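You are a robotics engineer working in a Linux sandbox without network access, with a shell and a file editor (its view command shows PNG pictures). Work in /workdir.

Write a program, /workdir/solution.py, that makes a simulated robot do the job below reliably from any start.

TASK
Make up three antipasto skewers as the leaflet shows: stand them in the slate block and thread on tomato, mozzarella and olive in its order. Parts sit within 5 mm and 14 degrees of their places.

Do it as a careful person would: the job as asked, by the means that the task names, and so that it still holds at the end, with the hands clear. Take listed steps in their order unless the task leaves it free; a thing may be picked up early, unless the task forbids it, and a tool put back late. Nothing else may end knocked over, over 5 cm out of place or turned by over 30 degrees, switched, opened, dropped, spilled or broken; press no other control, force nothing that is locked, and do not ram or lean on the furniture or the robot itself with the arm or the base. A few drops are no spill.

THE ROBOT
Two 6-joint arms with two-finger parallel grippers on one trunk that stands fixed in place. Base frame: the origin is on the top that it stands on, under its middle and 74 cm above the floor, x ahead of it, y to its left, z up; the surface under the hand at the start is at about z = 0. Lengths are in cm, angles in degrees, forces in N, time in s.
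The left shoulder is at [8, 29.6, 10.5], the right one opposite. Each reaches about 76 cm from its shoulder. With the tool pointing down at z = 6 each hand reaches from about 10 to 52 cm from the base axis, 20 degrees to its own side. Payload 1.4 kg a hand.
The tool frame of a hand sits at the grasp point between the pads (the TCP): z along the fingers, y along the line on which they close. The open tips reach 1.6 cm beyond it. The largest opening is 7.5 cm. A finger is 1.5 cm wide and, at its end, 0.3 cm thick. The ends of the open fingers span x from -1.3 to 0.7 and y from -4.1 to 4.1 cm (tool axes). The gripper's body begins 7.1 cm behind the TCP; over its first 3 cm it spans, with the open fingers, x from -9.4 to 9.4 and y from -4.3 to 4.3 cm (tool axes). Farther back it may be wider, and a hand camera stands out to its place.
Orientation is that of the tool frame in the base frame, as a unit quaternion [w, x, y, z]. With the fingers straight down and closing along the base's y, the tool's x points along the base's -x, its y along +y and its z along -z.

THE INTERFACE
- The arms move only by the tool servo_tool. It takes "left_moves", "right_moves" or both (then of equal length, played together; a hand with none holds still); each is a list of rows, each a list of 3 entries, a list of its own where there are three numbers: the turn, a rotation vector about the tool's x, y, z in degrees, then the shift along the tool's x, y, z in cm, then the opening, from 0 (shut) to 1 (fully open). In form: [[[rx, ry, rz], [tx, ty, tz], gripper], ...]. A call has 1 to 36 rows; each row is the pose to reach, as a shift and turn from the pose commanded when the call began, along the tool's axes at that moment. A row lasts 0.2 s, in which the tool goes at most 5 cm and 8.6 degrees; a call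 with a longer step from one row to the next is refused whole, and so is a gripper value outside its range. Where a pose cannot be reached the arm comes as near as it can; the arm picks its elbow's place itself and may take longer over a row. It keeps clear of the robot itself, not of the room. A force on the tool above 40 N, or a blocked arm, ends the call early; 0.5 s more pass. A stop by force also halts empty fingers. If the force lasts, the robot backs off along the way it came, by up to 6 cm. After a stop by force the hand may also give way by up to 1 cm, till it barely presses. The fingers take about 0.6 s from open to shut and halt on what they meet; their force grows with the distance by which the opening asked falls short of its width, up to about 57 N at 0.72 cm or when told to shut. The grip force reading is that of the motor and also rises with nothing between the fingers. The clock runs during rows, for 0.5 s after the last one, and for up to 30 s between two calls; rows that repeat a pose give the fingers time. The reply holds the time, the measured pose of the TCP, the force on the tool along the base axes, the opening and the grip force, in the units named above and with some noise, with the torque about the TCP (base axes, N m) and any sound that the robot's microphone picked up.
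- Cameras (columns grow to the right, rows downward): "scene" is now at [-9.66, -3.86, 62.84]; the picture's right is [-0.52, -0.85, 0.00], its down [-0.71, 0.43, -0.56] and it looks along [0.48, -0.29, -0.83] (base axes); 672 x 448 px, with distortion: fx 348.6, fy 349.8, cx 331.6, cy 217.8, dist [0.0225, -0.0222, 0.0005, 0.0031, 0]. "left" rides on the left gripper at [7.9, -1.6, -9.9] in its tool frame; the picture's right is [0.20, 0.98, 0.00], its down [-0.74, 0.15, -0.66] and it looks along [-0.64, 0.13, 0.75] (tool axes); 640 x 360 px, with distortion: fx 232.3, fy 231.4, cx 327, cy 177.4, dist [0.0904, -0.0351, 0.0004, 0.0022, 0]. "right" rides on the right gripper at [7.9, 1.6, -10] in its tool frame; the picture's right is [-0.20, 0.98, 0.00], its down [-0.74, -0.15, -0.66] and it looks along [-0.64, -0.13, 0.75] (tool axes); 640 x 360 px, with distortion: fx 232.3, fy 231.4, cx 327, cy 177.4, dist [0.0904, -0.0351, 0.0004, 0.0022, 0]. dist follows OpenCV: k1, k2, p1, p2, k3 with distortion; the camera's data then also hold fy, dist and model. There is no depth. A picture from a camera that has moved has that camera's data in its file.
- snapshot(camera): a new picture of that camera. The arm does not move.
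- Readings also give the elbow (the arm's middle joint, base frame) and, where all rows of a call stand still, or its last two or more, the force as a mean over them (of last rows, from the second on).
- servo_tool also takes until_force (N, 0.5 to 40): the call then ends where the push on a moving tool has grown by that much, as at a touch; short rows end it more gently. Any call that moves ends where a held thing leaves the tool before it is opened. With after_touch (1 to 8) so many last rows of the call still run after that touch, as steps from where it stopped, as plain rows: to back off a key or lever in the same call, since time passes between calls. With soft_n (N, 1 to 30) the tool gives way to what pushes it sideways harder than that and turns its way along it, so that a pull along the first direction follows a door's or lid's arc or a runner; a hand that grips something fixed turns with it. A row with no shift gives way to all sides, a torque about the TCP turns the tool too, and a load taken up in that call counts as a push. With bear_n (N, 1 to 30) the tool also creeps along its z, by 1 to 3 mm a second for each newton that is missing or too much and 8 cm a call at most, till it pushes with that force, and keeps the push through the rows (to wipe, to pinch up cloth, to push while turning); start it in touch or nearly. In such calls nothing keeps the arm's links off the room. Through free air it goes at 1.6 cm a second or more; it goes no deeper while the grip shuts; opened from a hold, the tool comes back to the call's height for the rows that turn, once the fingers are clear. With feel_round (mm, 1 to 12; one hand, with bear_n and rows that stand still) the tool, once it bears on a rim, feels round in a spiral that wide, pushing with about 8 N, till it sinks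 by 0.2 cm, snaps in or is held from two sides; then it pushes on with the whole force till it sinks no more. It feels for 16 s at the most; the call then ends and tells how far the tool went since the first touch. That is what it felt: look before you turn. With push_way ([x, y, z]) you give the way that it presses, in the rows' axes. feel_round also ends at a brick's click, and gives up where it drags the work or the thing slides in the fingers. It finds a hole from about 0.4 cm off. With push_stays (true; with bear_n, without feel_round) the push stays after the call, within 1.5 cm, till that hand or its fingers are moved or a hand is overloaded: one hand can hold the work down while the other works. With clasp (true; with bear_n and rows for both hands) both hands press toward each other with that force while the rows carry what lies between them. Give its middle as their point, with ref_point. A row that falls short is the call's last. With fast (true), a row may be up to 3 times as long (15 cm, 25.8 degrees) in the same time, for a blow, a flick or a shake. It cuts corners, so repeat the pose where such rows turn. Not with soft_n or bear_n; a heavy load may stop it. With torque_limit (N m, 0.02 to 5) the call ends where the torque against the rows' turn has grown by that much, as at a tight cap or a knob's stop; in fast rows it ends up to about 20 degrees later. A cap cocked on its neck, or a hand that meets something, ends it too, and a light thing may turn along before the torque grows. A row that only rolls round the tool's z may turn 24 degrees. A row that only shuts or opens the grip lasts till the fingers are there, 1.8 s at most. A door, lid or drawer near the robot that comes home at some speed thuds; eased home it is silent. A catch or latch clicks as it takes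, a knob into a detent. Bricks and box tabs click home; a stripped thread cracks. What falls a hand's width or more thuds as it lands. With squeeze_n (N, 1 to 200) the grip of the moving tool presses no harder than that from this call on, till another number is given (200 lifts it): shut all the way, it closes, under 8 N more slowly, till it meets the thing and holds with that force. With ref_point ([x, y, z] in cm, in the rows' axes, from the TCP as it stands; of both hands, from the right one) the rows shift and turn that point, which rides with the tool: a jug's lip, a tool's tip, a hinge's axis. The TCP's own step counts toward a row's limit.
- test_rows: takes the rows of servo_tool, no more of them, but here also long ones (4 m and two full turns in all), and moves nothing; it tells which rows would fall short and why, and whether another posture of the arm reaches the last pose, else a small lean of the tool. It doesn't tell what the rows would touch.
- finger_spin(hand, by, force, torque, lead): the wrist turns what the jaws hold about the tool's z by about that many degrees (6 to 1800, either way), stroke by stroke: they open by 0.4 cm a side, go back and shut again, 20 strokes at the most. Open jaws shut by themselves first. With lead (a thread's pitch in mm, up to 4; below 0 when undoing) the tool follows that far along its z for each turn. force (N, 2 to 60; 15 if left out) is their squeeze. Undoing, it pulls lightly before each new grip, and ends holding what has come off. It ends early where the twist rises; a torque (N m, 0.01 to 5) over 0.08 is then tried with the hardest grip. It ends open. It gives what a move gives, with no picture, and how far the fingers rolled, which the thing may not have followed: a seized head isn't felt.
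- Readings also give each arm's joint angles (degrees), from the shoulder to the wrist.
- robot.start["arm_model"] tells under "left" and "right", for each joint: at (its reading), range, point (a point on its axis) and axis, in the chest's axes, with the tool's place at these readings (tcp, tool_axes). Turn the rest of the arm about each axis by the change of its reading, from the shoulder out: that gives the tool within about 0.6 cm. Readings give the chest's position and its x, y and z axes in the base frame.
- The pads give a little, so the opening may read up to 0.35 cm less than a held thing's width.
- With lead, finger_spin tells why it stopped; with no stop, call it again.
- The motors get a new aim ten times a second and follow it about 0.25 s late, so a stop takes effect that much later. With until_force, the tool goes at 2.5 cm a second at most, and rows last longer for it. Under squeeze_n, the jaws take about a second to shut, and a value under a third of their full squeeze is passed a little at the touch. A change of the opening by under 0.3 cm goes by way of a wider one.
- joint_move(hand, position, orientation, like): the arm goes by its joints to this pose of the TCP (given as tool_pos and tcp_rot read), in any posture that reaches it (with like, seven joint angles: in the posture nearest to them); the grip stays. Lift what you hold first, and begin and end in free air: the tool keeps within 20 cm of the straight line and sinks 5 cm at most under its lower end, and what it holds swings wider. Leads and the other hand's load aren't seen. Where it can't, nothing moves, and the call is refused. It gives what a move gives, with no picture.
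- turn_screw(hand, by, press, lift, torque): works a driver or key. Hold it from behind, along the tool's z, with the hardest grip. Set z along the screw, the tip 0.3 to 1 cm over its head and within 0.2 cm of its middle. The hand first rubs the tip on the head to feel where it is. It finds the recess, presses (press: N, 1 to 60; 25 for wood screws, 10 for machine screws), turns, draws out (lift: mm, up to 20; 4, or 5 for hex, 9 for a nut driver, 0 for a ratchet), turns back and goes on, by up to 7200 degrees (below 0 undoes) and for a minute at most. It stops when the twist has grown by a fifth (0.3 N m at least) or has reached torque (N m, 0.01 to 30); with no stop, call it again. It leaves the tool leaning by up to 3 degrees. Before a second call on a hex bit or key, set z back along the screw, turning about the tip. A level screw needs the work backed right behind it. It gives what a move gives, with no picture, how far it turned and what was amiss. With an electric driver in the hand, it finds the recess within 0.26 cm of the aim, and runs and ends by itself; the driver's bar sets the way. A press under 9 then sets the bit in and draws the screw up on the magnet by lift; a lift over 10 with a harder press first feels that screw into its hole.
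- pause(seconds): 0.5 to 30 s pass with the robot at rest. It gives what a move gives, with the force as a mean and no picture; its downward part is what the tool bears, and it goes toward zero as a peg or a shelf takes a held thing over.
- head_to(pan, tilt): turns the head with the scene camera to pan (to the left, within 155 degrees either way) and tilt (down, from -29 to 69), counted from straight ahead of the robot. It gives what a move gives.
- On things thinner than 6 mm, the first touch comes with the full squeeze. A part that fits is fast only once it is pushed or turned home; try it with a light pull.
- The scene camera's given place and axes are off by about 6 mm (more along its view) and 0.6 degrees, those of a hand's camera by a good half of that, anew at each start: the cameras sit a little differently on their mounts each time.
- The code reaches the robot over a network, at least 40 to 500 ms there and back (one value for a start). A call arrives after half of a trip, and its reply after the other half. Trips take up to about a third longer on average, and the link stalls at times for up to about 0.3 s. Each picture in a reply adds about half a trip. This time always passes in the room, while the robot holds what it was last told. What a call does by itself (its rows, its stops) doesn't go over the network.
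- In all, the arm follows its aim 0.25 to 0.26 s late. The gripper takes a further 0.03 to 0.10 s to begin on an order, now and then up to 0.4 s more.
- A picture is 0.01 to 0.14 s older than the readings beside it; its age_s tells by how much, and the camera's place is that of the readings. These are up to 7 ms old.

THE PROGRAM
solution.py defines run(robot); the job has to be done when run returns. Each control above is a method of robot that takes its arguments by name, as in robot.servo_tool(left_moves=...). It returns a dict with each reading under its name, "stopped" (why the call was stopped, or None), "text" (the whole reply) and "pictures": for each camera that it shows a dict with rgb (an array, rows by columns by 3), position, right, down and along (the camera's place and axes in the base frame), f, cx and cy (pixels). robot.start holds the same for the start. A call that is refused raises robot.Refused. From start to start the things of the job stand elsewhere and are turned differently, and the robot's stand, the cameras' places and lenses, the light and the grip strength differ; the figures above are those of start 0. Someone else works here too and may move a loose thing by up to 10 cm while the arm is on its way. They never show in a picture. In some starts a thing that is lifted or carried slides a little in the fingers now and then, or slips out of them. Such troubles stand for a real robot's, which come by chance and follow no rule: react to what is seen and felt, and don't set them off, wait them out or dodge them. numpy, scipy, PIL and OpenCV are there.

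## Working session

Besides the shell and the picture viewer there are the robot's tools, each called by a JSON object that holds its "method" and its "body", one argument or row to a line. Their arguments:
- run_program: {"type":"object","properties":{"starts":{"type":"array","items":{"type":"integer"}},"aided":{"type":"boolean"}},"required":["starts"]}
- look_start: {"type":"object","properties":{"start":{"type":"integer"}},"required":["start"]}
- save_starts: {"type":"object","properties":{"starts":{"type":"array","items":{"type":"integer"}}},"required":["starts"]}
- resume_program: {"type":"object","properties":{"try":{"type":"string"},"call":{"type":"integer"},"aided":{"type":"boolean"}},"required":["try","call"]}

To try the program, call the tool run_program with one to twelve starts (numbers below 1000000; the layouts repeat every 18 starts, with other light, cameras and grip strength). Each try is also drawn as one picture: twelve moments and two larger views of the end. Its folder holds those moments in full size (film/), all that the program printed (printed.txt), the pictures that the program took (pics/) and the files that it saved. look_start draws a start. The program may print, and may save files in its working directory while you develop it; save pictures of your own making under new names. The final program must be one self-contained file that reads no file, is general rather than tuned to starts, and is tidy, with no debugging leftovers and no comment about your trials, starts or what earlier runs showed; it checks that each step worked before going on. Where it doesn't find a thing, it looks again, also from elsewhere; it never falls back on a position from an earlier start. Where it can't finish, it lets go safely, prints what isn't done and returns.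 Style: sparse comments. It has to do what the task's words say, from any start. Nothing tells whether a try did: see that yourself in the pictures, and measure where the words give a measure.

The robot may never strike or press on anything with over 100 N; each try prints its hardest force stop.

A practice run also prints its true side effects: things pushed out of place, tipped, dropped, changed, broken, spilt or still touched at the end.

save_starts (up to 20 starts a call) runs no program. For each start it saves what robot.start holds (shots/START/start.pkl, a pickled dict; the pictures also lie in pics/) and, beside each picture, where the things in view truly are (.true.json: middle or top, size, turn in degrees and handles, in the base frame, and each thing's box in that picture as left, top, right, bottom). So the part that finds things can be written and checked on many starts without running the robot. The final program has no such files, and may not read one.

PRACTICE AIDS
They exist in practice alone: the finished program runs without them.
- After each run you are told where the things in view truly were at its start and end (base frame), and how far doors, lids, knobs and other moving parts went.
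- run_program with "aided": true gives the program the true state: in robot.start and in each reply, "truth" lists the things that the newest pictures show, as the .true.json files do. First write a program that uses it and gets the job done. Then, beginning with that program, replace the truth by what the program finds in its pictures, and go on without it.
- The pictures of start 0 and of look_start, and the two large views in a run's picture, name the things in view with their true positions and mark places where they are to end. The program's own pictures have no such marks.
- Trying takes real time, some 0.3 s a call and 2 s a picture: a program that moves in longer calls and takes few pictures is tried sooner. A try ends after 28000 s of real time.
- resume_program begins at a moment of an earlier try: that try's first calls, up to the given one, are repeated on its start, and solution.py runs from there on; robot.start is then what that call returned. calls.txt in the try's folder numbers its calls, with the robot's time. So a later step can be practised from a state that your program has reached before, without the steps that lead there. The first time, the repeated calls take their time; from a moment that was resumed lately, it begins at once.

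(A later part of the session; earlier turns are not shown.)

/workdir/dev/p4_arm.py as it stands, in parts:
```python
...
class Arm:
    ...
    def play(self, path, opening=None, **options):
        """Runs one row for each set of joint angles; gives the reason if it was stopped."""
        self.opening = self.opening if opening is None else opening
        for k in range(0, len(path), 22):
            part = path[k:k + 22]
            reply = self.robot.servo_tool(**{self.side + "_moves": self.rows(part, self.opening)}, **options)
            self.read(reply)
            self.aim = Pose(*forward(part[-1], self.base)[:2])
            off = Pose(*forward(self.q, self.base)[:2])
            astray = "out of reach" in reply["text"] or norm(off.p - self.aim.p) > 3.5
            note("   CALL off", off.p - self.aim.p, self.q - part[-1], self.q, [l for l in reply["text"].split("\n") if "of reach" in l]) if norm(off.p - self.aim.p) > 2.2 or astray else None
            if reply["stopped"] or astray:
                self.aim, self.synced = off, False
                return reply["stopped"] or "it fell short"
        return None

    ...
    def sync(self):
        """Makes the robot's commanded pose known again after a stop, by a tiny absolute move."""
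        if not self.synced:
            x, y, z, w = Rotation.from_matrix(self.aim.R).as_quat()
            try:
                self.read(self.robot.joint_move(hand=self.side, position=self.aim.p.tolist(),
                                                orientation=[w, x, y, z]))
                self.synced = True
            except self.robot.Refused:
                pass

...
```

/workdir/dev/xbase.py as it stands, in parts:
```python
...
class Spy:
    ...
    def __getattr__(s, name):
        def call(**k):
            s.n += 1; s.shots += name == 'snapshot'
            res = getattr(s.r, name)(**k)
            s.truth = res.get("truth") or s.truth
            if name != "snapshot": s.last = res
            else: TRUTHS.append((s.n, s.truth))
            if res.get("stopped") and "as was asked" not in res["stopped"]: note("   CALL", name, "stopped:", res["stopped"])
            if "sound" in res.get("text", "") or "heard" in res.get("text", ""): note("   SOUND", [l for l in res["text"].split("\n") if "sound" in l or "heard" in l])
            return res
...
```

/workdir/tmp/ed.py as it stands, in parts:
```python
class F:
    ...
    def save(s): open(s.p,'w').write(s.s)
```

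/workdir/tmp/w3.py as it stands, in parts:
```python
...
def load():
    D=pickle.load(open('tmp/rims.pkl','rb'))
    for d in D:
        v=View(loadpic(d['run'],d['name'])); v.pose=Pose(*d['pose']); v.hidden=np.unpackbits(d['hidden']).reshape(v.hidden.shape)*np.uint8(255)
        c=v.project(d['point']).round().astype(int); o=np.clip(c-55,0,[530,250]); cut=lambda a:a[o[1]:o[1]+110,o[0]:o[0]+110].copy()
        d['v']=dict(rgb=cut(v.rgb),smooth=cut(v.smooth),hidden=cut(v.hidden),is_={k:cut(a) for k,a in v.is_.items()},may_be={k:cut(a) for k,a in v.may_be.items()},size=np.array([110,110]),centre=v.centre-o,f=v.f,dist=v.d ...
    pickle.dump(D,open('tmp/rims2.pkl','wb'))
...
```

```bash
cd /workdir; cat dev/p5_world.py
```

```text
# ---------------------------------------------------------------- what is in the way

WORK_RADIUS = 52.0
HOPELESS = -5.0
GROUNDS = ("table", "skewer", "slate")
HEAD_POST = np.array([0.0, 0, 4]), np.array([-13.0, 0, 60])


class Setback(Exception):
    """A step that did not work."""


class Missing(Setback):
    """A piece that is nowhere to be seen."""


def box_distance(points, size):
    d = np.abs(points - [0, 0, size[2] / 2]) - np.array(size) / 2
    return norm(np.maximum(d, 0)) + np.minimum(d.max(-1), 0)


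def rod_distance(points, a, b):
    run, d = b - a, points - a
    t = np.clip(np.sum(d * run, -1) / (np.sum(run * run, -1) + 1e-9), 0, 1)
    return norm(d - t[..., None] * run)


def leaflet_distance(points):
    a, _, _, d = LEAFLET_FACE
    front = (points - a) @ unit(np.cross([1.0, 0, 0], d - a))
    back = (points - d) @ unit(np.cross(d - LEAFLET_FOOT[3], [1.0, 0, 0]))
    profile = np.maximum(np.maximum(front, back), points[..., 2] - d[2]) - 0.3
    side = np.abs(points[..., 0]) - abs(d[0])
    return np.hypot(np.maximum(profile, 0), np.maximum(side, 0)) + np.minimum(np.maximum(profile, side), 0)


class Piece:
    """A piece of food by its centre and bore, or a skewer by its handle's end and its pin."""

    def __init__(self, kind, point, axis=UP, doubt=0.0, on=None):
        self.kind, self.point, self.axis = kind, np.array(point, float), unit(axis)
        self.doubt, self.on = doubt, on
        self.view = self.latest = None
        self.looks = self.sightings = self.failures = 0
        self.tried = []

    def along(self, distance):
        return self.point + np.multiply.outer(distance, self.axis)

    def seen_from(self, pose):
        return Piece(self.kind, pose.local(self.point), self.axis @ pose.R)

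    def edges(self, eye):
        if self.kind == "skewer":
            sunk = max(BLOCKS[self.on][2] - self.point[2], 0.01) if self.on else 0
            return handle_edges(self.point, self.axis, eye, sunk)
        return food_edges(self.kind, self.point, self.axis, eye)

    def pixels(self, view, scale):
        """The outline in a view, scaled about its middle."""
        rim = view.project(self.edges(view.pose.p)[0])
        return rim.mean(0) + scale * (rim - rim.mean(0))

    def fitted(self, view, shift, swivel=0.01, slide=0.01, depth=0.01, blur=0.35, pivot=None,
               reaches=(7, 5, 3, 2, 2), shaded=False):
        """The piece as a view shows it, and the fit. It may have shifted by so much, swivelled about the
        pivot, and slid along its axis and the line of sight; edges may seem off all round by the blur.
        A shaded piece's underside is left out."""
        pivot = self.point if pivot is None else pivot
        sight = unit(self.point - view.pose.p)
        view = view.seeking(self.kind, self.pixels(view, 0.6))
        used = unit(self.edges(view.pose.p)[0] - self.point)[:, 2] > -0.3 if shaded else slice(None)

        def moved(x):
            M = turn(x[3:6])
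            point = pivot + M @ (self.along(x[6]) - pivot) + x[:3] + x[7] * sight
            return Piece(self.kind, point, M @ self.axis, on=self.on)

        def outline(x):
            uv, normal = view.outline(*moved(x).edges(view.pose.p))
            normal *= np.sign(np.sum(normal * (uv - uv.mean(0)), 1))[:, None]
            return (uv + x[8] * normal)[used], normal[used]

        blur = 0.01 if self.kind == "skewer" else blur
        spread = np.r_[np.broadcast_to(shift, 3), np.broadcast_to(swivel, 3), slide, depth, blur]
        fit = Fit(view, outline, np.zeros(9), spread, reaches)
        return moved(fit.x), fit

    def rods(self):
        if self.kind != "skewer":
            return [(self.point, self.point, max(SHAPES[self.kind][0], SHAPES[self.kind][2]))]
        return [(self.along(HANDLE_RADIUS), self.along(HANDLE_LENGTH), HANDLE_RADIUS),
                (self.point, self.along(SKEWER_LENGTH), 0.5)]


def rods_of(pieces):
    return [rod for piece in pieces for rod in piece.rods()]


class Table:
    def __init__(self):
        self.plans, self.pieces, self.vacant = {}, [], []

    def pose(self, name):
        return Pose.flat(*self.plans[name])

    def shift(self, move):
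        """Moves all that is known but slate and holder, and what stands in them."""
        for name in {"board", "leaflet"} & set(self.plans):
            self.plans[name] = (move @ self.pose(name)).plan()
        for piece in self.pieces:
            if piece.on is None:
                piece.point = move(piece.point)

    def place(self, name, plan):
        """Gives a block a new plan; what stands in it goes along."""
        move = Pose.flat(*plan) @ self.pose(name).inv()
        for piece in self.pieces:
            if piece.on == name:
                piece.point, piece.axis = move(piece.point), move.R @ piece.axis
        self.plans[name] = plan

    def loose(self, kind):
        return [p for p in self.pieces if p.kind == kind and p.on != "slate"]

    def standing(self, point):
        """The skewer in the slate under a point, and what is on it."""
        return [p for p in self.pieces if p.on == "slate" and norm((p.point - point)[:2]) < 2]

    def unhidden(self, view, piece):
        """A view in which all other pieces before this one count as hidden."""
        depth = norm(piece.point - view.pose.p)
        return view.without(rods_of(p for p in self.pieces if p is not piece and norm(p.point - view.pose.p) < depth))

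    def hulls(self, *names):
        """The corners of those of these things that are known."""
        corners = {name: box_corners([-x / 2, -y / 2, 0], [x / 2, y / 2, z]) for name, (x, y, z) in BLOCKS.items()}
        corners["leaflet"] = np.r_[LEAFLET_FACE, LEAFLET_FOOT]
        return [self.pose(name)(corners[name]) for name in names if name in self.plans]

    def food_at(self, view, kind, uv):
        """The piece that best explains a blob: standing or lying, on the table or on a block."""
        found = []
        for axis in (UP, *about(2, np.arange(0, 180, 36.0))[:, :, 0]):
            for level in (0.0, BOARD[2], HOLDER[2], SLATE[2]):
                point = view.on_level(uv, level + half_height(kind, axis))
                if level in self.levels(point, 1.5):
                    piece, fit = Piece(kind, point, axis).fitted(view, [1, 1, 0.2], [0.01, 0.01, 20],
                                                                 reaches=(5, 3, 2, 2), shaded=kind == "mozzarella")
                    doubt = fit.surprise ** 2 + 2 * (self.level(piece.point) != level) + 2 * (axis[2] == 0)
                    found.append((fit.count - doubt, piece, fit))
            _, piece, fit = max(found, key=lambda f: f[0])
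            if kind != "olive" or fit.share > 0.93:
                break
        inside, outside = piece.pixels(view, 0.6), piece.pixels(view, 1.5)
        if (fit.count >= 13 and fit.share > 0.5 and view.share(inside, kind) > 0.5
                and view.share(outside, kind) < 0.35 and view.share(outside, *GROUNDS) > 0.5):
            gap = view.pose.p - piece.point
            piece.doubt = 0.009 * max(norm(gap), 18) * (norm(gap) / max(gap[2], 1)) ** 1.5
            return piece

    def take_stock(self, view, reach):
        """Brings the list of loose food within this reach of the camera up to date with a view."""
        source = view
        view = view.without(rods_of(p for p in self.pieces if p.on), self.hulls("leaflet", "holder"))
        for kind in SHAPES:
            known = self.loose(kind)
            found = [self.food_at(view, kind, uv) for uv in food_blobs(view, kind, reach)]
            found = [p for p in found if p and norm(p.point - self.pose("slate").p) < WORK_RADIUS]
            for old, new in sorted(itertools.product(known, found), key=lambda k: norm((k[0].point - k[1].point)[:2])):
                gap = old.point - new.point
                if old in known and new in found and norm(gap[:2]) < 1.5 + 1.5 * max(old.doubt, new.doubt):
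                    known.remove(old)
                    found.remove(new)
                    old.view, old.latest, old.sightings = source, new, old.sightings + 1
                    aside = norm(np.cross(gap, unit(new.point - view.pose.p)))
                    if new.doubt < 1.3 * old.doubt or aside > 0.8 + new.doubt:
                        old.point, old.doubt = new.point, new.doubt
            # A close look that showed nothing outweighs a distant one.
            self.pieces += [Piece(kind, p.point, UP, p.doubt) for p in found
                            if norm(p.point - view.pose.p) < 45 or all(norm(p.point - v) > 3 for v in self.vacant)]
            for piece in known:
                spot = piece.pixels(view, 0.7)
                grounds = GROUNDS if self.ground(piece) == SLATE[2] else GROUNDS[:2]
                if (norm(piece.point - view.pose.p) < reach and view.shows(spot).all()
                        and view.share(spot, *grounds) - view.share(spot, kind) > 0.75):
                    self.forget(piece)

    def forget(self, piece):
        self.pieces.remove(piece)
        self.vacant.append(piece.point)

    def level(self, point):
        """Height of the surface at a place."""
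        for name, size in BLOCKS.items():
            if name in self.plans and np.all(np.abs(self.pose(name).local(point)[:2]) < np.array(size[:2]) / 2):
                return size[2]
        return 0.0

    def levels(self, point, radius):
        return {self.level(p) for p in ring(point, radius, 8)[0]}

    def ground(self, piece):
        """The level that a piece rests on; at a block's edge, the one that suits its own height."""
        foot = piece.point[2] - half_height(piece.kind, piece.axis)
        return min(self.levels(piece.point, 0.8), key=lambda z: abs(z - foot))

    def distance(self, points, skip=()):
        near = points[..., 2].copy()
        for name, size in BLOCKS.items():
            if name in self.plans:
                near = np.minimum(near, box_distance(self.pose(name).local(points), size))
        if "leaflet" in self.plans:
            near = np.minimum(near, leaflet_distance(self.pose("leaflet").local(points)) - 0.7)
        for a, b, r in rods_of(p for p in self.pieces if p not in skip):
            near = np.minimum(near, rod_distance(points, a, b) - r)
        return near


class Mover:
    """Plans and runs an arm's moves among the things on the table."""

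    def __init__(self, arm, other, table):
        self.arm, self.other, self.table = arm, other, table
        self.random = np.random.default_rng(0)

    def distance(self, points, skip):
        """From the things, the head's post and the other arm."""
        near = np.minimum(self.table.distance(points, skip), rod_distance(points, *HEAD_POST) - 2.5)
        near = np.minimum(near, rod_distance(points, np.zeros(3), 6 * UP) - 5.4)
        balls, sizes, _, _ = self.other.body(self.other.q, self.other.width)
        for ball, size in [*zip(balls[0, -9:], sizes[-9:]), *zip(balls[0, :-9:5], sizes[:-9:5] + 2.5)]:
            near = np.minimum(near, norm(points - ball) - size)
        return near

    def own_distance(self, points, shoulder, elbow):
        foot = self.arm.base * [1, 1, 0]
        return np.min([rod_distance(points, foot, self.arm.base) - 4.5, box_distance(points - foot, (7.5, 20.5, 1.6)),
                       rod_distance(points, shoulder[:, None], elbow[:, None]) - 3.5], 0)

    def room(self, q, width=None, skip=(), slack=0):
        """For each set of joint angles, the least clearance as a share of the wanted one: of the
        hand as it is, or of the empty hand with this opening."""
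        arm = self.arm
        centres, radii, wanted, upper_arm = arm.body(q, width or max(arm.opening, arm.width), laden=not width)
        gaps = self.distance(centres, skip) - radii
        gaps[:, :-8] = np.minimum(gaps, (self.own_distance(centres, *upper_arm) - radii) / 2)[:, :-8]
        return np.where(arm.allows(np.atleast_2d(q), slack), 0, -9) + (gaps / wanted).min(1)

    def sight_room(self, q, point):
        """For each set of joint angles, by how much the hand camera's line to a point clears all else."""
        arm = self.arm
        tool = arm.tool(q)
        spots = point + np.linspace(0.12, 0.9, 9)[:, None] * (tool.p + tool.R @ arm.mount.p - point)[:, None]
        skip = [p for p in self.table.pieces if norm((p.point - point)[:2]) < 2]
        shoulder, elbow, _, _ = forward(q, arm.base)[2]
        return np.minimum(self.distance(spots, skip), self.own_distance(spots, shoulder, elbow) - 1.5).min(1)

    def raised(self, q, by):
        tool = self.arm.tool(q)
        return np.clip(self.arm.reach(tool.p + by * UP, tool.R), self.arm.low, self.arm.high)

    def detours(self, start, goal):
        yield []
        step = self.arm.tool(goal).p[2] - self.arm.tool(start).p[2]
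        for h in (2, 5, 9, 14, 20):
            first, last = self.raised(start, h + max(step, 0)), self.raised(goal, h + max(-step, 0))
            yield from ([first], [last], [first, last])
        for k in range(260):
            points = [self.raised(q, self.random.uniform(0, 16)) for q in (start, goal)]
            points.insert(1, self.raised((start + goal) / 2, self.random.uniform(5, 25)))
            spread = np.outer([0.3, 1, 0.3], [10, 15, 15, 15, 15, 15]) * (0.5 + k / 130)
            yield list(np.clip(points + self.random.normal(0, spread), self.arm.low + 1, self.arm.high - 1))

    def route(self, goal):
        """Points of a way to the goal that nowhere comes closer to things than its ends have to."""
        arm = self.arm
        start = np.clip(arm.commanded(), arm.low, arm.high)
        best, found = -0.5, None
        for k, points in enumerate(self.detours(start, goal)):
            path = np.array([start] + arm.steps(points + [goal], 1.3, start))
            room = self.room(path, slack=4)
            gone = np.r_[0, np.cumsum(norm(np.diff(forward(path, arm.base)[0], axis=0)))]
            wanted = np.minimum(np.minimum(room[0] + gone / 10, room[-1] + (gone[-1] - gone) / 10), 2)
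            margin = ((room - wanted) / np.maximum(wanted, 0.6)).min()
            if margin > best:
                best, found = margin, points + [goal]
            if best > -0.15 - k / 1000:
                break
        return found

    def choose(self, R, worth, *stations):
        """Of these attitudes the worthiest, by its index, in which the tool gets to its place at each
        station in turn without the robot meeting itself. None if there is none."""
        arm = self.arm
        for _ in range(16):
            k = worth.argmax()
            if worth[k] < HOPELESS:
                break
            first, *rest = (arm.solve(places[k], R[k]) for places in stations)
            way = self.route(first)
            if way is not None:
                way = arm.steps(way)
                way = way[::-max(len(way) // 12, 1)][::-1] + [q + t * RUN_UP for q in rest for t in (-1, 0.7)]
                text = arm.robot.test_rows(**{arm.side + "_moves": arm.rows(way, arm.opening)})["text"]
                if "fall short" not in text:
                    return k
                note("    test", text)
            like = Rotation.from_matrix(R @ R[k].T).magnitude() / 0.3 + norm(stations[0] - stations[0][k]) / 10
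            worth = worth - 0.6 * np.exp(-like ** 2)
            worth[k] = 2 * HOPELESS
        return None

    def escape(self):
        """Lifts the hand a little, or moves it aside where that gains room sooner."""
        arm, tool = self.arm, self.arm.tool()
        ways = attitude(*grid(np.arange(0, 360, 20.0), [90, 120, 150, 180]))[..., 2]
        rooms = [self.room([arm.reach(tool.p + d * way, tool.R) for way in ways], slack=4) for d in (1, 2, 4, 7)]
        arm.straight(7 * ways[np.argmax(np.minimum(rooms, 3).mean(0) + 0.5 * ways[:, 2])])

    def swing(self, goal):
        """Travels to these joint angles, with the first joint turned aside if there is too little room."""
        goals = goal + np.outer([0, 5, -5, 10, -10, 20, -20, 30, -30], np.eye(6)[0])
        self.travel(goals[np.minimum(self.room(goals), 2.5).argmax()])

    def travel(self, goal):
        arm = self.arm
        points = self.route(goal)
        if points is None:
            raise Setback("no free way for the arm")
        arm.sync()
        path = []
        for q in points:
            path += arm.steps([q], 3.0, path[-1] if path else None) + [q]
        stopped = arm.play(path)
        if stopped:
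            raise Setback("the arm was stopped on its way: " + stopped)
```

```bash
cd /workdir; ls runs/049_start251 | head -20; ls runs/049_start251/pics | head -12; ls runs | tail -40; python3 - <<'E'
import pickle,glob
d=pickle.load(open('runs/049_start251/truths.pkl','rb'))
print(type(d), len(d))
print(d[0] if isinstance(d,list) else list(d.items())[0])
E
```

```text
calls.txt
film
film.png
keep.pkl
out.txt
pics
printed.txt
solution.py
truths.pkl
000_left.json
000_left.png
000_right.json
000_right.png
000_scene.json
000_scene.png
002_scene.json
002_scene.png
004_scene.json
004_scene.png
006_scene.json
006_scene.png
040_start118
040_start122
041_start146
042_start180
042_start182
042_start183
042_start184
042_start185
042_start186
042_start187
042_start190
042_start194
042_start197
043_start186
043_start187
044_start187
045_start216
046_start217
046_start218
046_start219
046_start220
046_start221
046_start222
046_start223
046_start224
046_start225
046_start226
046_start227
046_start228
047_start229
047_start230
047_start231
047_start232
047_start233
047_start251
047_start269
048_start233
048_start251
049_start219
049_start251
<class 'list'> 168
(2, [{'name': 'buffet skewer', 'centre': [24.0, 14.8, 7.3], 'size': [1.4, 1.4, 13.4], 'yaw': -135.0, 'tilt': 0, 'foot_top_z': [0.6, 14.0]}, {'name': 'buffet skewer', 'centre': [20.2, 11.0, 7.3], 'size': [1.4, 1.4, 13.4], 'yaw': -135.0, 'tilt': 0, 'foot_top_z': [0.6, 14.0]}, {'name': 'pitted olive', 'centre': [36.1, 16.8, 1.4], 'size': [2.3, 2.3, 2.7], 'yaw': 124.0, 'tilt': 0, 'foot_top_z': [0.0, 2.7]}, {'name': 'mozzarella ball', 'centre': [29.4, 34.9, 1.3], 'size': [3.0, 3.0, 2.5], 'yaw': 166.0, 'tilt': 0, 'foot_top_z': [0.0, 2.5]}, {'name': 'buffet skewer', 'centre': [16.3, 7.1, 7.3], 'size': [1.4, 1.4, 13.4], 'yaw': -135.0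, 'tilt': 0, 'foot_top_z': [0.6, 14.0]}, {'name': 'cherry tomato', 'centre': [45.7, 18.0, 1.3], 'size': [3.1, 3.1, 2.6], 'yaw': -120.0, 'tilt': 0, 'foot_top_z': [0.0, 2.6]}, {'name': 'mozzarella ball', 'centre': [38.0, 44.1, 1.4], 'size': [3.0, 3.0, 2.5], 'yaw': 3.0, 'tilt': 71, 'foot_top_z': [-0.9, 3.7]}, {'name': 'leaflet', 'centre': [50.6, -2.2, 13.3], 'size': [42.0, 19.3, 26.5], 'yaw': -147.0, 'tilt': 0, 'foot_top_z': [0.0, 26.5]}, {'name': 'balsamic bottle', 'centre': [25.4, -42.4, 11.8], 'size': [6.6, 6.6, 23.5], 'yaw': -132.0, 'tilt': 0, 'foot_top_z': [0.0, 23.5]}, {'name': 'slate block', 'centre': [36.4, 27.2, 1.4], 'size': [23.0, 8.0, 2.7], 'yaw': -135.0, 'tilt': 0, 'foot_top_z': [0.0, 2.7]}, {'name': 'beech board', 'centre': [55.2, 42.4, 0.6], 'size': [18.0, 18.0, 1.2], 'yaw': -135.0, 'tilt': 0, 'foot_top_z': [0.0, 1.2]}])
```

```bash
cd /workdir; cat dev/xbase.py; cat dev/xlimit.py; cat dev/xlie.py; for r in runs/04[0-8]_start*; do echo -n "$r: "; head -14 $r/calls.txt | awk '{printf "%s ", $4}' | sed 's/head_to/h/g;s/snapshot/s/g;s/servo_tool/S/g;s/joint_move/J/g'; echo; done | grep J
```

```text
import pickle, traceback, time
np.set_printoptions(precision=2, suppress=True, linewidth=200, legacy="1.25")
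OUT = open("out.txt", "w"); KEEP = []; TRUTHS = []
def note(*a):
    print(SPY.n, *a, file=OUT, flush=True)
def keep(tag, view, **k):
    KEEP.append(dict(tag=tag, n=SPY.n, shot=SPY.shots, pose=(view.pose.p, view.pose.R), truth=SPY.truth, hidden=np.packbits(view.hidden > 0), **{a: copy.deepcopy(b) for a, b in k.items()}))
class Spy:
    shots = 0
    def __init__(s, r):
        s.r, s.start, s.Refused, s.n, s.truth, s.last = r, r.start, r.Refused, 0, r.start.get("truth"), None
    def __getattr__(s, name):
        def call(**k):
            s.n += 1; s.shots += name == 'snapshot'
            res = getattr(s.r, name)(**k)
            s.truth = res.get("truth") or s.truth
            if name != "snapshot": s.last = res
            else: TRUTHS.append((s.n, s.truth))
            if res.get("stopped") and "as was asked" not in res["stopped"]: note("   CALL", name, "stopped:", res["stopped"])
            if "sound" in res.get("text", "") or "heard" in res.get("text", ""): note("   SOUND", [l for l in res["text"].split("\n") if "sound" in l or "heard" in l])
            return res
        return call
def true_things(name=None):
    t = SPY.truth or []; t = t["things"] if isinstance(t, dict) else t
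    return [x for x in t if name is None or name in x["name"]]
def true_near(name, p):
    L = [t for t in true_things(name) if "tub" not in t["name"] and "jar" not in t["name"]]
    if not L: return None
    t = min(L, key=lambda t: norm(np.array(t["centre"]) - p))
    return np.array(t["centre"]), t["tilt"]
def true_offset(kind, seen, target, view):
    if kind == "skewer" or not true_things("skewer") or not true_near(kind, seen.point): return ""
    f, tilt = true_near(kind, seen.point); s, _ = true_near("skewer", np.r_[target[:2], 7.7])
    F = about(2, heading(seen.point - view.pose.p)); d = f - s - 6.7 * UP; mine = seen.point - np.r_[target[:2], 14.4]
    return "TRUE off", (d @ F), "err", (mine - d) @ F, tilt
def audit(table):
    if not SPY.truth: return
    out = []
    for name in table.plans:
        t = true_things(name)
        if t: out.append((name, table.plans[name][:2] - t[0]["centre"][:2], round(wrap(table.plans[name][2] - t[0]["yaw"], 90), 1)))
    bad = [(p.kind, p.point, p.point - true_near(p.kind, p.point)[0]) for p in table.pieces if not p.on and p.kind != "skewer" and true_near(p.kind, p.point) and norm(p.point - true_near(p.kind, p.point)[0]) > 1.2]
    note("      audit", *["%s %s %s" % o for o in out], [len(table.loose(k)) for k in SHAPES])
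def run(robot):
    global SPY
    SPY = Spy(robot)
    t0 = time.process_time()
    try:
        Job(SPY).run()
    except Exception:
        note(traceback.format_exc())
    note("cpu", time.process_time() - t0, "pictures", SPY.shots)
    pickle.dump(KEEP, open("keep.pkl", "wb")); pickle.dump(TRUTHS, open("truths.pkl", "wb"))
class Enough(BaseException): pass
class LimitSpy(Spy):
    limit = 560
    def __getattr__(s, name):
        if s.n > s.limit: raise Enough()
        return Spy.__getattr__(s, name)
def run(robot):
    global SPY
    SPY = LimitSpy(robot)
    t0 = time.process_time()
    try:
        Job(SPY).run()
    except Enough:
        note("NOT finished: call limit")
    except Exception:
        note(traceback.format_exc())
    note("cpu", time.process_time() - t0, "pictures", SPY.shots)
    pickle.dump(KEEP, open("keep.pkl", "wb")); pickle.dump(TRUTHS, open("truths.pkl", "wb"))
class Enough(BaseException): pass
class Lier(Job):
    """Lays a piece down any old way, forgets how, and has to get it upright in the hand again."""
    wild = False; rounds = 9
    def parking(self):
        if not self.wild: return Job.parking(self)
        arm, held, table, rng = self.arm, self.held, self.table, self.rng
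        for _ in range(400):
            spot = self.cleared[rng.integers(len(self.cleared))] + np.r_[rng.uniform(-4, 4, 2), 0]
            spot[2] = table.level(spot)
            if len(table.levels(spot, 2.5)) > 1 or spot[2] > 2 or min(norm(p.point - spot) for p in table.pieces) < 5: continue
            R = attitude(heading(spot - arm.base) + rng.uniform(-100, 100, 200), rng.uniform(-48, 60, 200))
            places = spot + np.outer(half_height(held.kind, R @ held.axis), UP) - R @ held.point
            ok = (np.abs((R @ held.axis)[:, 2]) < 0.55) & (self.rooms(places, R, opening_for(held.kind), [], (0, 3, 7), (3,)) > 0.5)
            k = self.mover.choose(R, np.where(ok, rng.random(200), -9), places + 4 * UP, places)
            if k is not None: return Pose(places[k], R[k])
        raise Enough()
    def merit(self, piece, seat):
        return Job.merit(self, piece, seat) + (30 * (norm(piece.point - self.target) < 4) if self.target is not None else 0)
    def put_down(self):
        Job.put_down(self); self.target = self.table.pieces[-1].point.copy(); self.moves += 1
    def run(self):
        self.target, self.moves = None, 0
        self.rng = np.random.default_rng(int(abs(self.robot.start["left_tool_pos"][0] * 100)))
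        seats = recipe(self.table)
        self.survey(); self.calibrate()
        for s in seats[:3]: self.place(s)
        for k in range(self.rounds):
            seat = seats[6] if k < 6 else seats[3]
            if k == 6: self.target = None
            try:
                if not self.held or self.held.kind != seat.kind:
                    if self.held: self.put_down(); self.target = None
                    self.fetch(seat)
                self.wild = True; self.put_down(); self.wild = False
                piece = self.table.pieces[-1]; ax = piece.axis; piece.axis = UP
                self.moves, n0 = 0, SPY.n; self.parked.clear()
                note("LAID", seat.kind, piece.point, ax, "rel", wrap(heading(ax * np.sign(ax[2] + 1e-6)) - heading(piece.point - self.arm.base)).round())
                self.fetch(seat)
                note("ROUND", k, seat.kind, "moves", self.moves, "calls", SPY.n - n0, "true tilt in hand", true_near(seat.kind, self.in_hand().point))
            except self.troubles as why:
                self.wild = False
                note("ROUND", k, "SETBACK", why); self.regroup(False)
        self.withdraw()
def run(robot):
    global SPY
    SPY = Spy(robot)
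    t0 = time.process_time()
    try:
        Lier(SPY).run()
    except (Exception, Enough):
        note(traceback.format_exc())
    note("cpu", time.process_time() - t0, "pictures", SPY.shots)
    pickle.dump(KEEP, open("keep.pkl", "wb")); pickle.dump(TRUTHS, open("truths.pkl", "wb"))
runs/047_start233: h s h s h s S S S J S h s h 
```

```bash
cd /workdir; python3 - <<'E'
from PIL import Image
ims=[Image.open('runs/049_start251/pics/%s.png'%n).convert('RGB') for n in ('000_scene','002_scene','004_scene','013_scene')]
ims+=[Image.open('runs/049_start251/pics/000_right.png').convert('RGB'),Image.open('runs/049_start251/pics/000_left.png').convert('RGB')]
W=Image.new('RGB',(672*2,448*3))
for i,m in enumerate(ims): W.paste(m,((i%2)*672,(i//2)*448))
W.save('tmp/a.png')
E
ls shots | tr '\n' ' '
```

```text
0 1 10 1002 108 109 11 111 112 113 114 115 116 117 118 119 12 120 121 122 123 124 125 126 128 129 13 130 131 132 133 136 138 139 14 140 15 16 17 18 2 20 3 35 4 5 5003 6 7 8 9 Traceback (most recent call last):
  File "<stdin>", line 2, in <module>
    fp = builtins.open(filename, "rb")
FileNotFoundError: [Errno 2] No such file or directory: 'runs/049_start251/pics/013_scene.png'
```

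View /workdir/tmp/a.png

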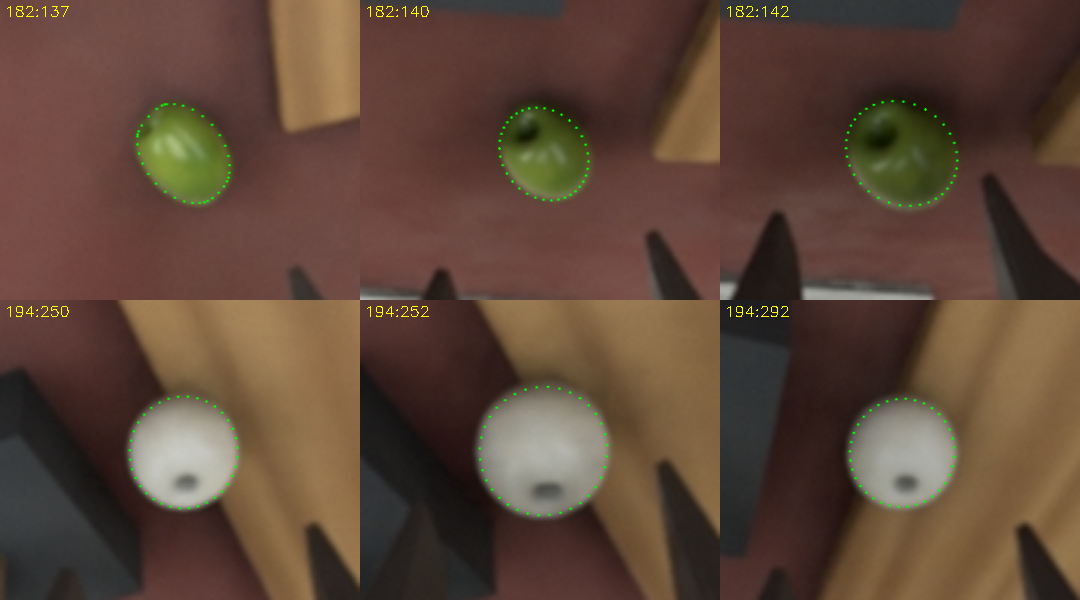

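```bash
cd /workdir; ls runs/049_start251/pics | grep scene | head; python3 - <<'E'
from PIL import Image
import glob
sc=sorted(glob.glob('runs/049_start251/pics/*_scene.png'))
ims=[Image.open(p).convert('RGB') for p in (sc[0],sc[1],sc[2],sc[6])]
ims+=[Image.open('runs/049_start251/pics/000_right.png').convert('RGB'),Image.open('runs/049_start251/pics/000_left.png').convert('RGB')]
W=Image.new('RGB',(672*2,448*3))
for i,m in enumerate(ims): W.paste(m,((i%2)*672,(i//2)*448))
W.save('tmp/a.png')
E
```

```text
000_scene.json
000_scene.png
002_scene.json
002_scene.png
004_scene.json
004_scene.png
006_scene.json
006_scene.png
015_scene.json
015_scene.png
```

View /workdir/tmp/a.png

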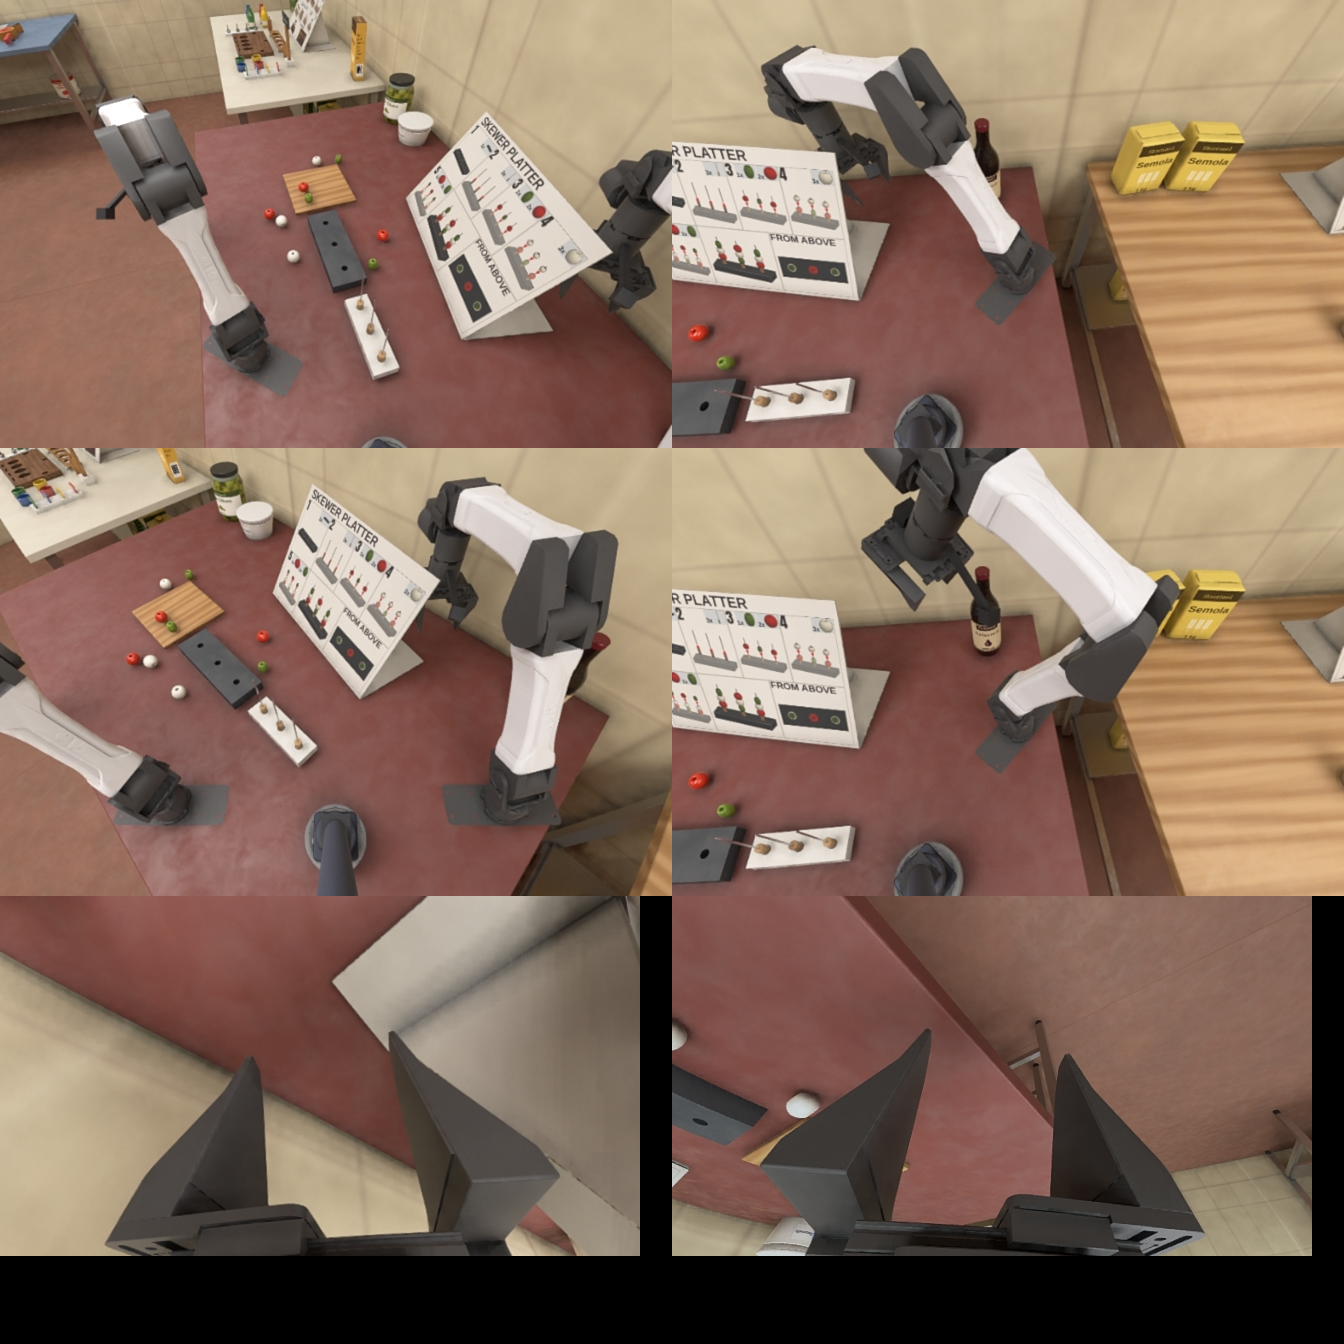

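```bash
cd /workdir; cat dev/p2_view.py; sed -n 1,124p dev/p1_math.py
```

```text
# ---------------------------------------------------------------- pictures

class View:
    def __init__(self, pic):
        self.rgb = np.asarray(pic["rgb"], np.float32)
        self.smooth = cv2.GaussianBlur(400 * (self.rgb / 255) ** 2.2, (0, 0), 0.7)
        self.size = np.array(self.rgb.shape[1::-1])
        self.f = np.array([pic["f"], pic.get("fy", pic["f"])])
        self.centre = np.array([pic["cx"], pic["cy"]])
        self.dist = np.array(pic.get("dist", np.zeros(5)), float)
        u, _, vt = np.linalg.svd(np.array([pic["right"], pic["down"], pic["along"]], float).T)
        self.pose = Pose(pic["position"], u @ vt)
        self.hidden = np.zeros(self.rgb.shape[:2], np.uint8)
        self.colour, self.sides, self.weight = np.zeros(3), None, 0.5
        self.classify()

    def classify(self):
        """Sorts pixels by colour, with greys and the table as white balance and exposure."""
        log = np.log(cv2.GaussianBlur(self.rgb, (0, 0), 0.8) + 8)
        rg, gb, light = log[..., 0] - log[..., 1], log[..., 1] - log[..., 2], log.max(2)
        grey = (np.abs(rg - 0.03) < 0.15) & (np.abs(gb - 0.02) < 0.12) & (light > 4.0)
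        table = (rg > 0.26) & (rg < 0.75) & (gb < 0.19)
        if grey.sum() > 500:
            rg = rg - np.median(rg[grey])
        if table.sum() > 500:
            gb = gb - np.median(gb[table]) + 0.03
        light = light - np.median(light[table] if table.sum() > 500 else light)
        plain = (rg < 0.17) & (gb < 0.22)
        self.is_ = {
            "tomato": (rg > 0.72) & (rg + 0.5 * light + 0.5 * gb > 0.95),
            "olive": (rg < 0.06) & (gb > 0.42),
            "mozzarella": plain & (light > -0.1),
            "skewer": (rg > 0.05) & (rg < 0.65) & (gb > 0.2),
            "white": plain & (gb < 0.15) & (light > 0.1),
            "slate": plain & (light < 0.1),
            "wood": (rg > 0.08) & (rg < 0.45) & (gb > 0.2) & (light > 0.1),
            "table": (rg > 0.2) & (rg < 0.8) & (gb < 0.2),
        }
        self.may_be = {"tomato": rg > 0.68, "olive": (rg < 0.12) & (gb > 0.25), "skewer": self.is_["skewer"],
                       "mozzarella": (rg < 0.25) & (gb < 0.3) & (light > -0.5)}

    def at(self, pose):
        view = copy.copy(self)
        view.pose = pose
        return view

    def unmasked(self):
        view = copy.copy(self)
        view.hidden = np.zeros_like(self.hidden)
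        return view

    def seeking(self, kind, uv):
        """A copy that favours the rim of a thing of this kind, seen at these pixels, over its shading."""
        view = copy.copy(self)
        view.sides = self.may_be[kind].astype(np.float32), self.is_[kind].astype(np.float32)
        if kind != "skewer":
            view.colour = unit(np.median(unit(self.sample(uv)), 0))
        return view

    def without(self, rods=(), hulls=()):
        """A copy in which these rods (end, end, radius) and convex bodies count as hidden."""
        view = copy.copy(self)
        view.hidden = self.hidden.copy()
        for a, b, r in rods:
            ends = np.array([a, b])
            local = self.pose.local(ends)
            if np.all(local[:, 2] > r + 0.5) and angle(local, UP).min() < 70:
                view.hide(np.concatenate([ring(c, r, 10, unit(c - self.pose.p))[0] for c in ends]), 1)
        for points in hulls:
            view.hide(points, 3)
        return view

    def share(self, uv, *colours):
        """How many of these pixels, as far as they are shown, have one of the colours."""
        uv = uv[self.shows(uv, 0)].round().astype(int)
        return np.any([self.is_[c][uv[:, 1], uv[:, 0]] for c in colours], 0).sum() / max(len(uv), 1)

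    def project(self, points):
        q = self.pose.local(points)
        z = np.maximum(q[..., 2], 0.05)
        x, y = q[..., 0] / z, q[..., 1] / z
        r2 = np.minimum(x * x + y * y, 2.6)
        k1, k2, p1, p2, k3 = self.dist
        g = 1 + r2 * (k1 + r2 * (k2 + r2 * k3))
        xc, yc = np.clip(x, -2, 2), np.clip(y, -2, 2)
        u = x * g + 2 * p1 * xc * yc + p2 * (r2 + 2 * xc * xc)
        v = y * g + p1 * (r2 + 2 * yc * yc) + 2 * p2 * xc * yc
        return np.stack([u, v], -1) * self.f + self.centre

    def ray(self, uv):
        uv = np.asarray(uv, float)
        n = cv2.undistortPoints(((uv - self.centre) / self.f).reshape(-1, 1, 2), np.eye(3), self.dist)
        d = np.c_[n.reshape(-1, 2), np.ones(len(n))] @ self.pose.R.T
        return unit(d).reshape(uv.shape[:-1] + (3,))

    def on_level(self, uv, z):
        d = self.ray(uv)
        return self.pose.p + d * (z - self.pose.p[2]) / np.minimum(d[..., 2:], -1e-3)

    def sample(self, uv, image=None):
        image = self.smooth if image is None else image
        uv = np.asarray(uv, np.float32)
        flat = np.clip(uv.reshape(-1, 2), -9, 2000)
        pad = np.zeros((-len(flat) % 512, 2), np.float32)
        spots = np.concatenate([flat, pad]).reshape(-1, 512, 2)
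        out = cv2.remap(image, spots, None, cv2.INTER_LINEAR, borderMode=cv2.BORDER_REPLICATE)
        return out.reshape((-1,) + image.shape[2:])[:len(flat)].reshape(uv.shape[:-1] + image.shape[2:])

    def shows(self, uv, border=3):
        inside = np.all((uv > border) & (uv < self.size - 1 - border), -1)
        return inside & (self.sample(uv, self.hidden) == 0)

    def hide(self, points, grow=0):
        points = np.asarray(points, float)
        points = points[self.pose.local(points)[:, 2] > 0.5]
        if len(points) < 2:
            return
        hull = cv2.convexHull(np.clip(self.project(points), -3000, 3000).round().astype(np.int32))
        cv2.fillConvexPoly(self.hidden, hull, 255)
        if grow:
            cv2.polylines(self.hidden, [hull], True, 255, 2 * grow + 1)

    def outline(self, points, tangents):
        uv = self.project(points)
        t = unit(self.project(points + 0.01 * tangents) - uv)
        return uv, np.stack([t[:, 1], -t[:, 0]], -1)


def find_edges(view, uv, normal, reach):
    """Offset along each normal to the colour edge next to it, and that edge's strength."""
    t = np.arange(-reach - 1.0, reach + 5.01, 0.5)
    n = 4 * reach + 1
    along = normal[:, ::-1] * [1, -1]
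    spots = uv[:, None] + t[:, None] * normal[:, None]
    profile = sum(view.sample(spots + s * along[:, None]) for s in (-0.8, 0, 0.8)) / 3
    food = view.colour.any()
    if food:
        profile = 400 * (profile / 400) ** 0.8
    change = profile[:, 2:] - profile[:, :-2]
    # Before a background of another hue, a change of brightness alone may be only shading.
    other_hue = np.clip(norm(np.cross(unit(profile[:, n + 2:n + 4].mean(1)), view.colour)) / 0.15 - 0.8, 0, 1)
    change -= 0.6 * (other_hue[:, None] * (change @ view.colour))[..., None] * view.colour
    slope = norm(change) / (profile[:, 1:-1].mean((1, 2))[:, None] + 8) * (1.25 if food else 1)
    peaks = slope[:, 1:-1] * ((slope[:, 1:-1] >= slope[:, :-2]) & (slope[:, 1:-1] >= slope[:, 2:]))
    if food:
        peaks = np.maximum(peaks - 0.8 * ndimage.grey_opening(slope, (1, 13))[:, 1:-1], 0)
    t, spots, strength = t[2:n + 2], spots[:, 2:n + 2], peaks[:, :n]
    if view.sides:
        depths = ((1.5, 1), (2.5, 1), (4, 0.8), (6, 0.6))[:4 if food else 2]
        inner = np.max([w * view.sample(spots - s * normal[:, None], view.sides[0]) for s, w in depths], 0)
        outer = view.sample(spots + 2.5 * normal[:, None], view.sides[1])
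        strength = strength * (0.15 + 0.85 * inner) * (1 - 0.9 * outer)
    score = strength * np.exp(-0.5 * (t / reach) ** 2)
    if food:
        score /= np.hypot(1, np.max([peaks[:, j:j + n] for j in range(2, 9)], 0) / 0.15)
    k, rows = score.argmax(1), np.arange(len(uv))
    a, b, c = (slope[rows, k + j] for j in range(3))
    return t[k] + 0.25 * np.clip((a - c) / np.minimum(a - 2 * b + c, -1e-9), -1, 1), strength[rows, k]


class Fit:
    """Moves the parameters x till outline(x), pixels and normals, lies on edges in the view.

    The prior has the given mean and spread, a covariance or a list of deviations."""

    def __init__(self, view, outline, mean, spread, reaches=(6, 4, 3, 2, 2), start=None):
        mean, spread = np.array(mean, float), np.array(spread, float)
        self.cov = spread if spread.ndim == 2 else np.diag(spread ** 2)
        prior = np.linalg.inv(self.cov)
        self.x = x = np.array(mean if start is None else start, float)
        self.seen = self.count = self.share = self.merit = self.surprise = 0
        for reach in reaches:
            uv, normal = outline(x)
            seen = view.shows(uv)
            if seen.sum() < 6:
                return
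            J = np.stack([np.sum((outline(x + 1e-3 * e)[0] - uv) * normal, 1) / 1e-3
                          for e in np.eye(len(x))], 1)[seen]
            offset, strength = find_edges(view, uv[seen], normal[seen], reach)
            trust = np.clip(strength / 0.04 - 0.6, 0, 1)
            step = np.zeros(len(x))
            for scale in np.geomspace(reach, max(reach / 5, 0.5), 5):
                w = trust / (1 + ((offset - J @ step) / scale) ** 2) ** 2 / 0.4 ** 2
                H = J.T @ (w[:, None] * J) + prior
                step = np.linalg.solve(H, J.T @ (w * offset) + prior @ (mean - x))
            x += step
        self.seen, self.count = int(seen.sum()), int(np.sum((np.abs(offset - J @ step) < 0.9) & (trust > 0.3)))
        self.share = self.count / self.seen
        self.merit = self.count * self.share
        self.cov = np.linalg.inv(H)
        self.surprise = float(np.sqrt((x - mean) @ prior @ (x - mean)))


def block_edges(size, eye, step=0.5):
    """Visible edges of a box that stands on the origin, seen from eye."""
    half = np.array(size[:2]) / 2
    corners = half * np.array([[1, 1], [-1, 1], [-1, -1], [1, -1]])
    parts = []
    for a, b in zip(corners, np.roll(corners, -1, 0)):
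        n = round(norm(b - a) / step)
        facing = np.dot(eye[:2] - a, unit(a + b)) / max(eye[2], 1.0)
        if not 0 < facing < 0.15:
            parts.append(line([*a, size[2]], [*b, size[2]], n))
        if facing > 0.15:
            parts.append(line([*a, 0], [*b, 0], n // 2))
    return joined(parts)


def box_corners(lo, hi):
    return np.array(list(itertools.product(*zip(lo, hi))), float)
"""Stands three skewers in the slate block and threads tomato, mozzarella and olive on them.

The head camera maps the table. The hand camera, located by the slate's outline, guides every
grasp and insertion, since the arm's own readings are some millimetres and degrees off.
Lengths are in cm, angles in degrees.
"""
import contextlib
import copy
import itertools

import cv2
import numpy as np
from scipy import ndimage
from scipy.optimize import least_squares
from scipy.spatial.transform import Rotation

UP = np.array([0.0, 0.0, 1.0])
DOWN = np.diag([-1.0, 1.0, -1.0])


def norm(v):
    return np.linalg.norm(v, axis=-1)


def unit(v):
    v = np.asarray(v, float)
    return v / np.maximum(norm(v), 1e-9)[..., None]


def wrap(a, period=360.0):
    return (a + period / 2) % period - period / 2


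def heading(v):
    return np.degrees(np.arctan2(v[..., 1], v[..., 0]))


def angle(a, b):
    return np.degrees(np.arccos(np.clip(np.sum(unit(a) * unit(b), -1), -1, 1)))


def about(axis, a):
    a = np.radians(np.asarray(a, float))
    M = np.zeros(a.shape + (3, 3))
    i, j = (axis + 1) % 3, (axis + 2) % 3
    M[..., axis, axis] = 1
    M[..., i, i] = M[..., j, j] = np.cos(a)
    M[..., j, i] = np.sin(a)
    M[..., i, j] = -np.sin(a)
    return M


def turn(v):
    return cv2.Rodrigues(np.radians(np.asarray(v, float)))[0]


def turn_of(R):
    return np.degrees(Rotation.from_matrix(R).as_rotvec())


def swing(a, b):
    """The shortest rotation that takes direction a to direction b."""
    return turn(unit(np.cross(a, b)) * angle(a, b))


def attitude(yaw, pitch):
    """Fingers down, leaning by pitch toward the heading yaw, away from the hand camera."""
    return about(2, yaw) @ about(1, -np.asarray(pitch, float)) @ DOWN


def across(axis):
    a = unit(np.cross(axis, UP if abs(axis[2]) < 0.9 else [1.0, 0.0, 0.0]))
    return a, np.cross(axis, a)


def ring(centre, radius, n, axis=UP):
    """Points on a circle and their tangents."""
    a, b = across(axis)
    t = np.linspace(0, 2 * np.pi, n, endpoint=False)[:, None]
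    return centre + radius * (np.cos(t) * a + np.sin(t) * b), np.cos(t) * b - np.sin(t) * a


def line(a, b, n):
    a, b = np.asarray(a, float), np.asarray(b, float)
    t = ((np.arange(n) + 0.5) / n)[:, None]
    return a + t * (b - a), np.tile(unit(b - a), (n, 1))


def grid(*values):
    return (g.ravel() for g in np.meshgrid(*values))


def joined(parts):
    return tuple(np.concatenate(p) for p in zip(*parts))


class Pose:
    def __init__(self, p, R):
        self.p, self.R = np.array(p, float), np.array(R, float)

    @staticmethod
    def flat(x, y, yaw):
        return Pose([x, y, 0.0], about(2, yaw))

    def __call__(self, points):
        return np.asarray(points, float) @ self.R.T + self.p

    def __matmul__(self, other):
        return Pose(self(other.p), self.R @ other.R)

    def local(self, points):
        return (np.asarray(points, float) - self.p) @ self.R

    def inv(self):
        return Pose(-self.p @ self.R, self.R.T)

    def shifted(self, by):
        return Pose(self.p + by, self.R)

    def nudged(self, x):
        return Pose(self.p + x[:3], turn(x[3:6]) @ self.R)

    def plan(self):
        return np.array([self.p[0], self.p[1], heading(self.R[:, 0])])
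```

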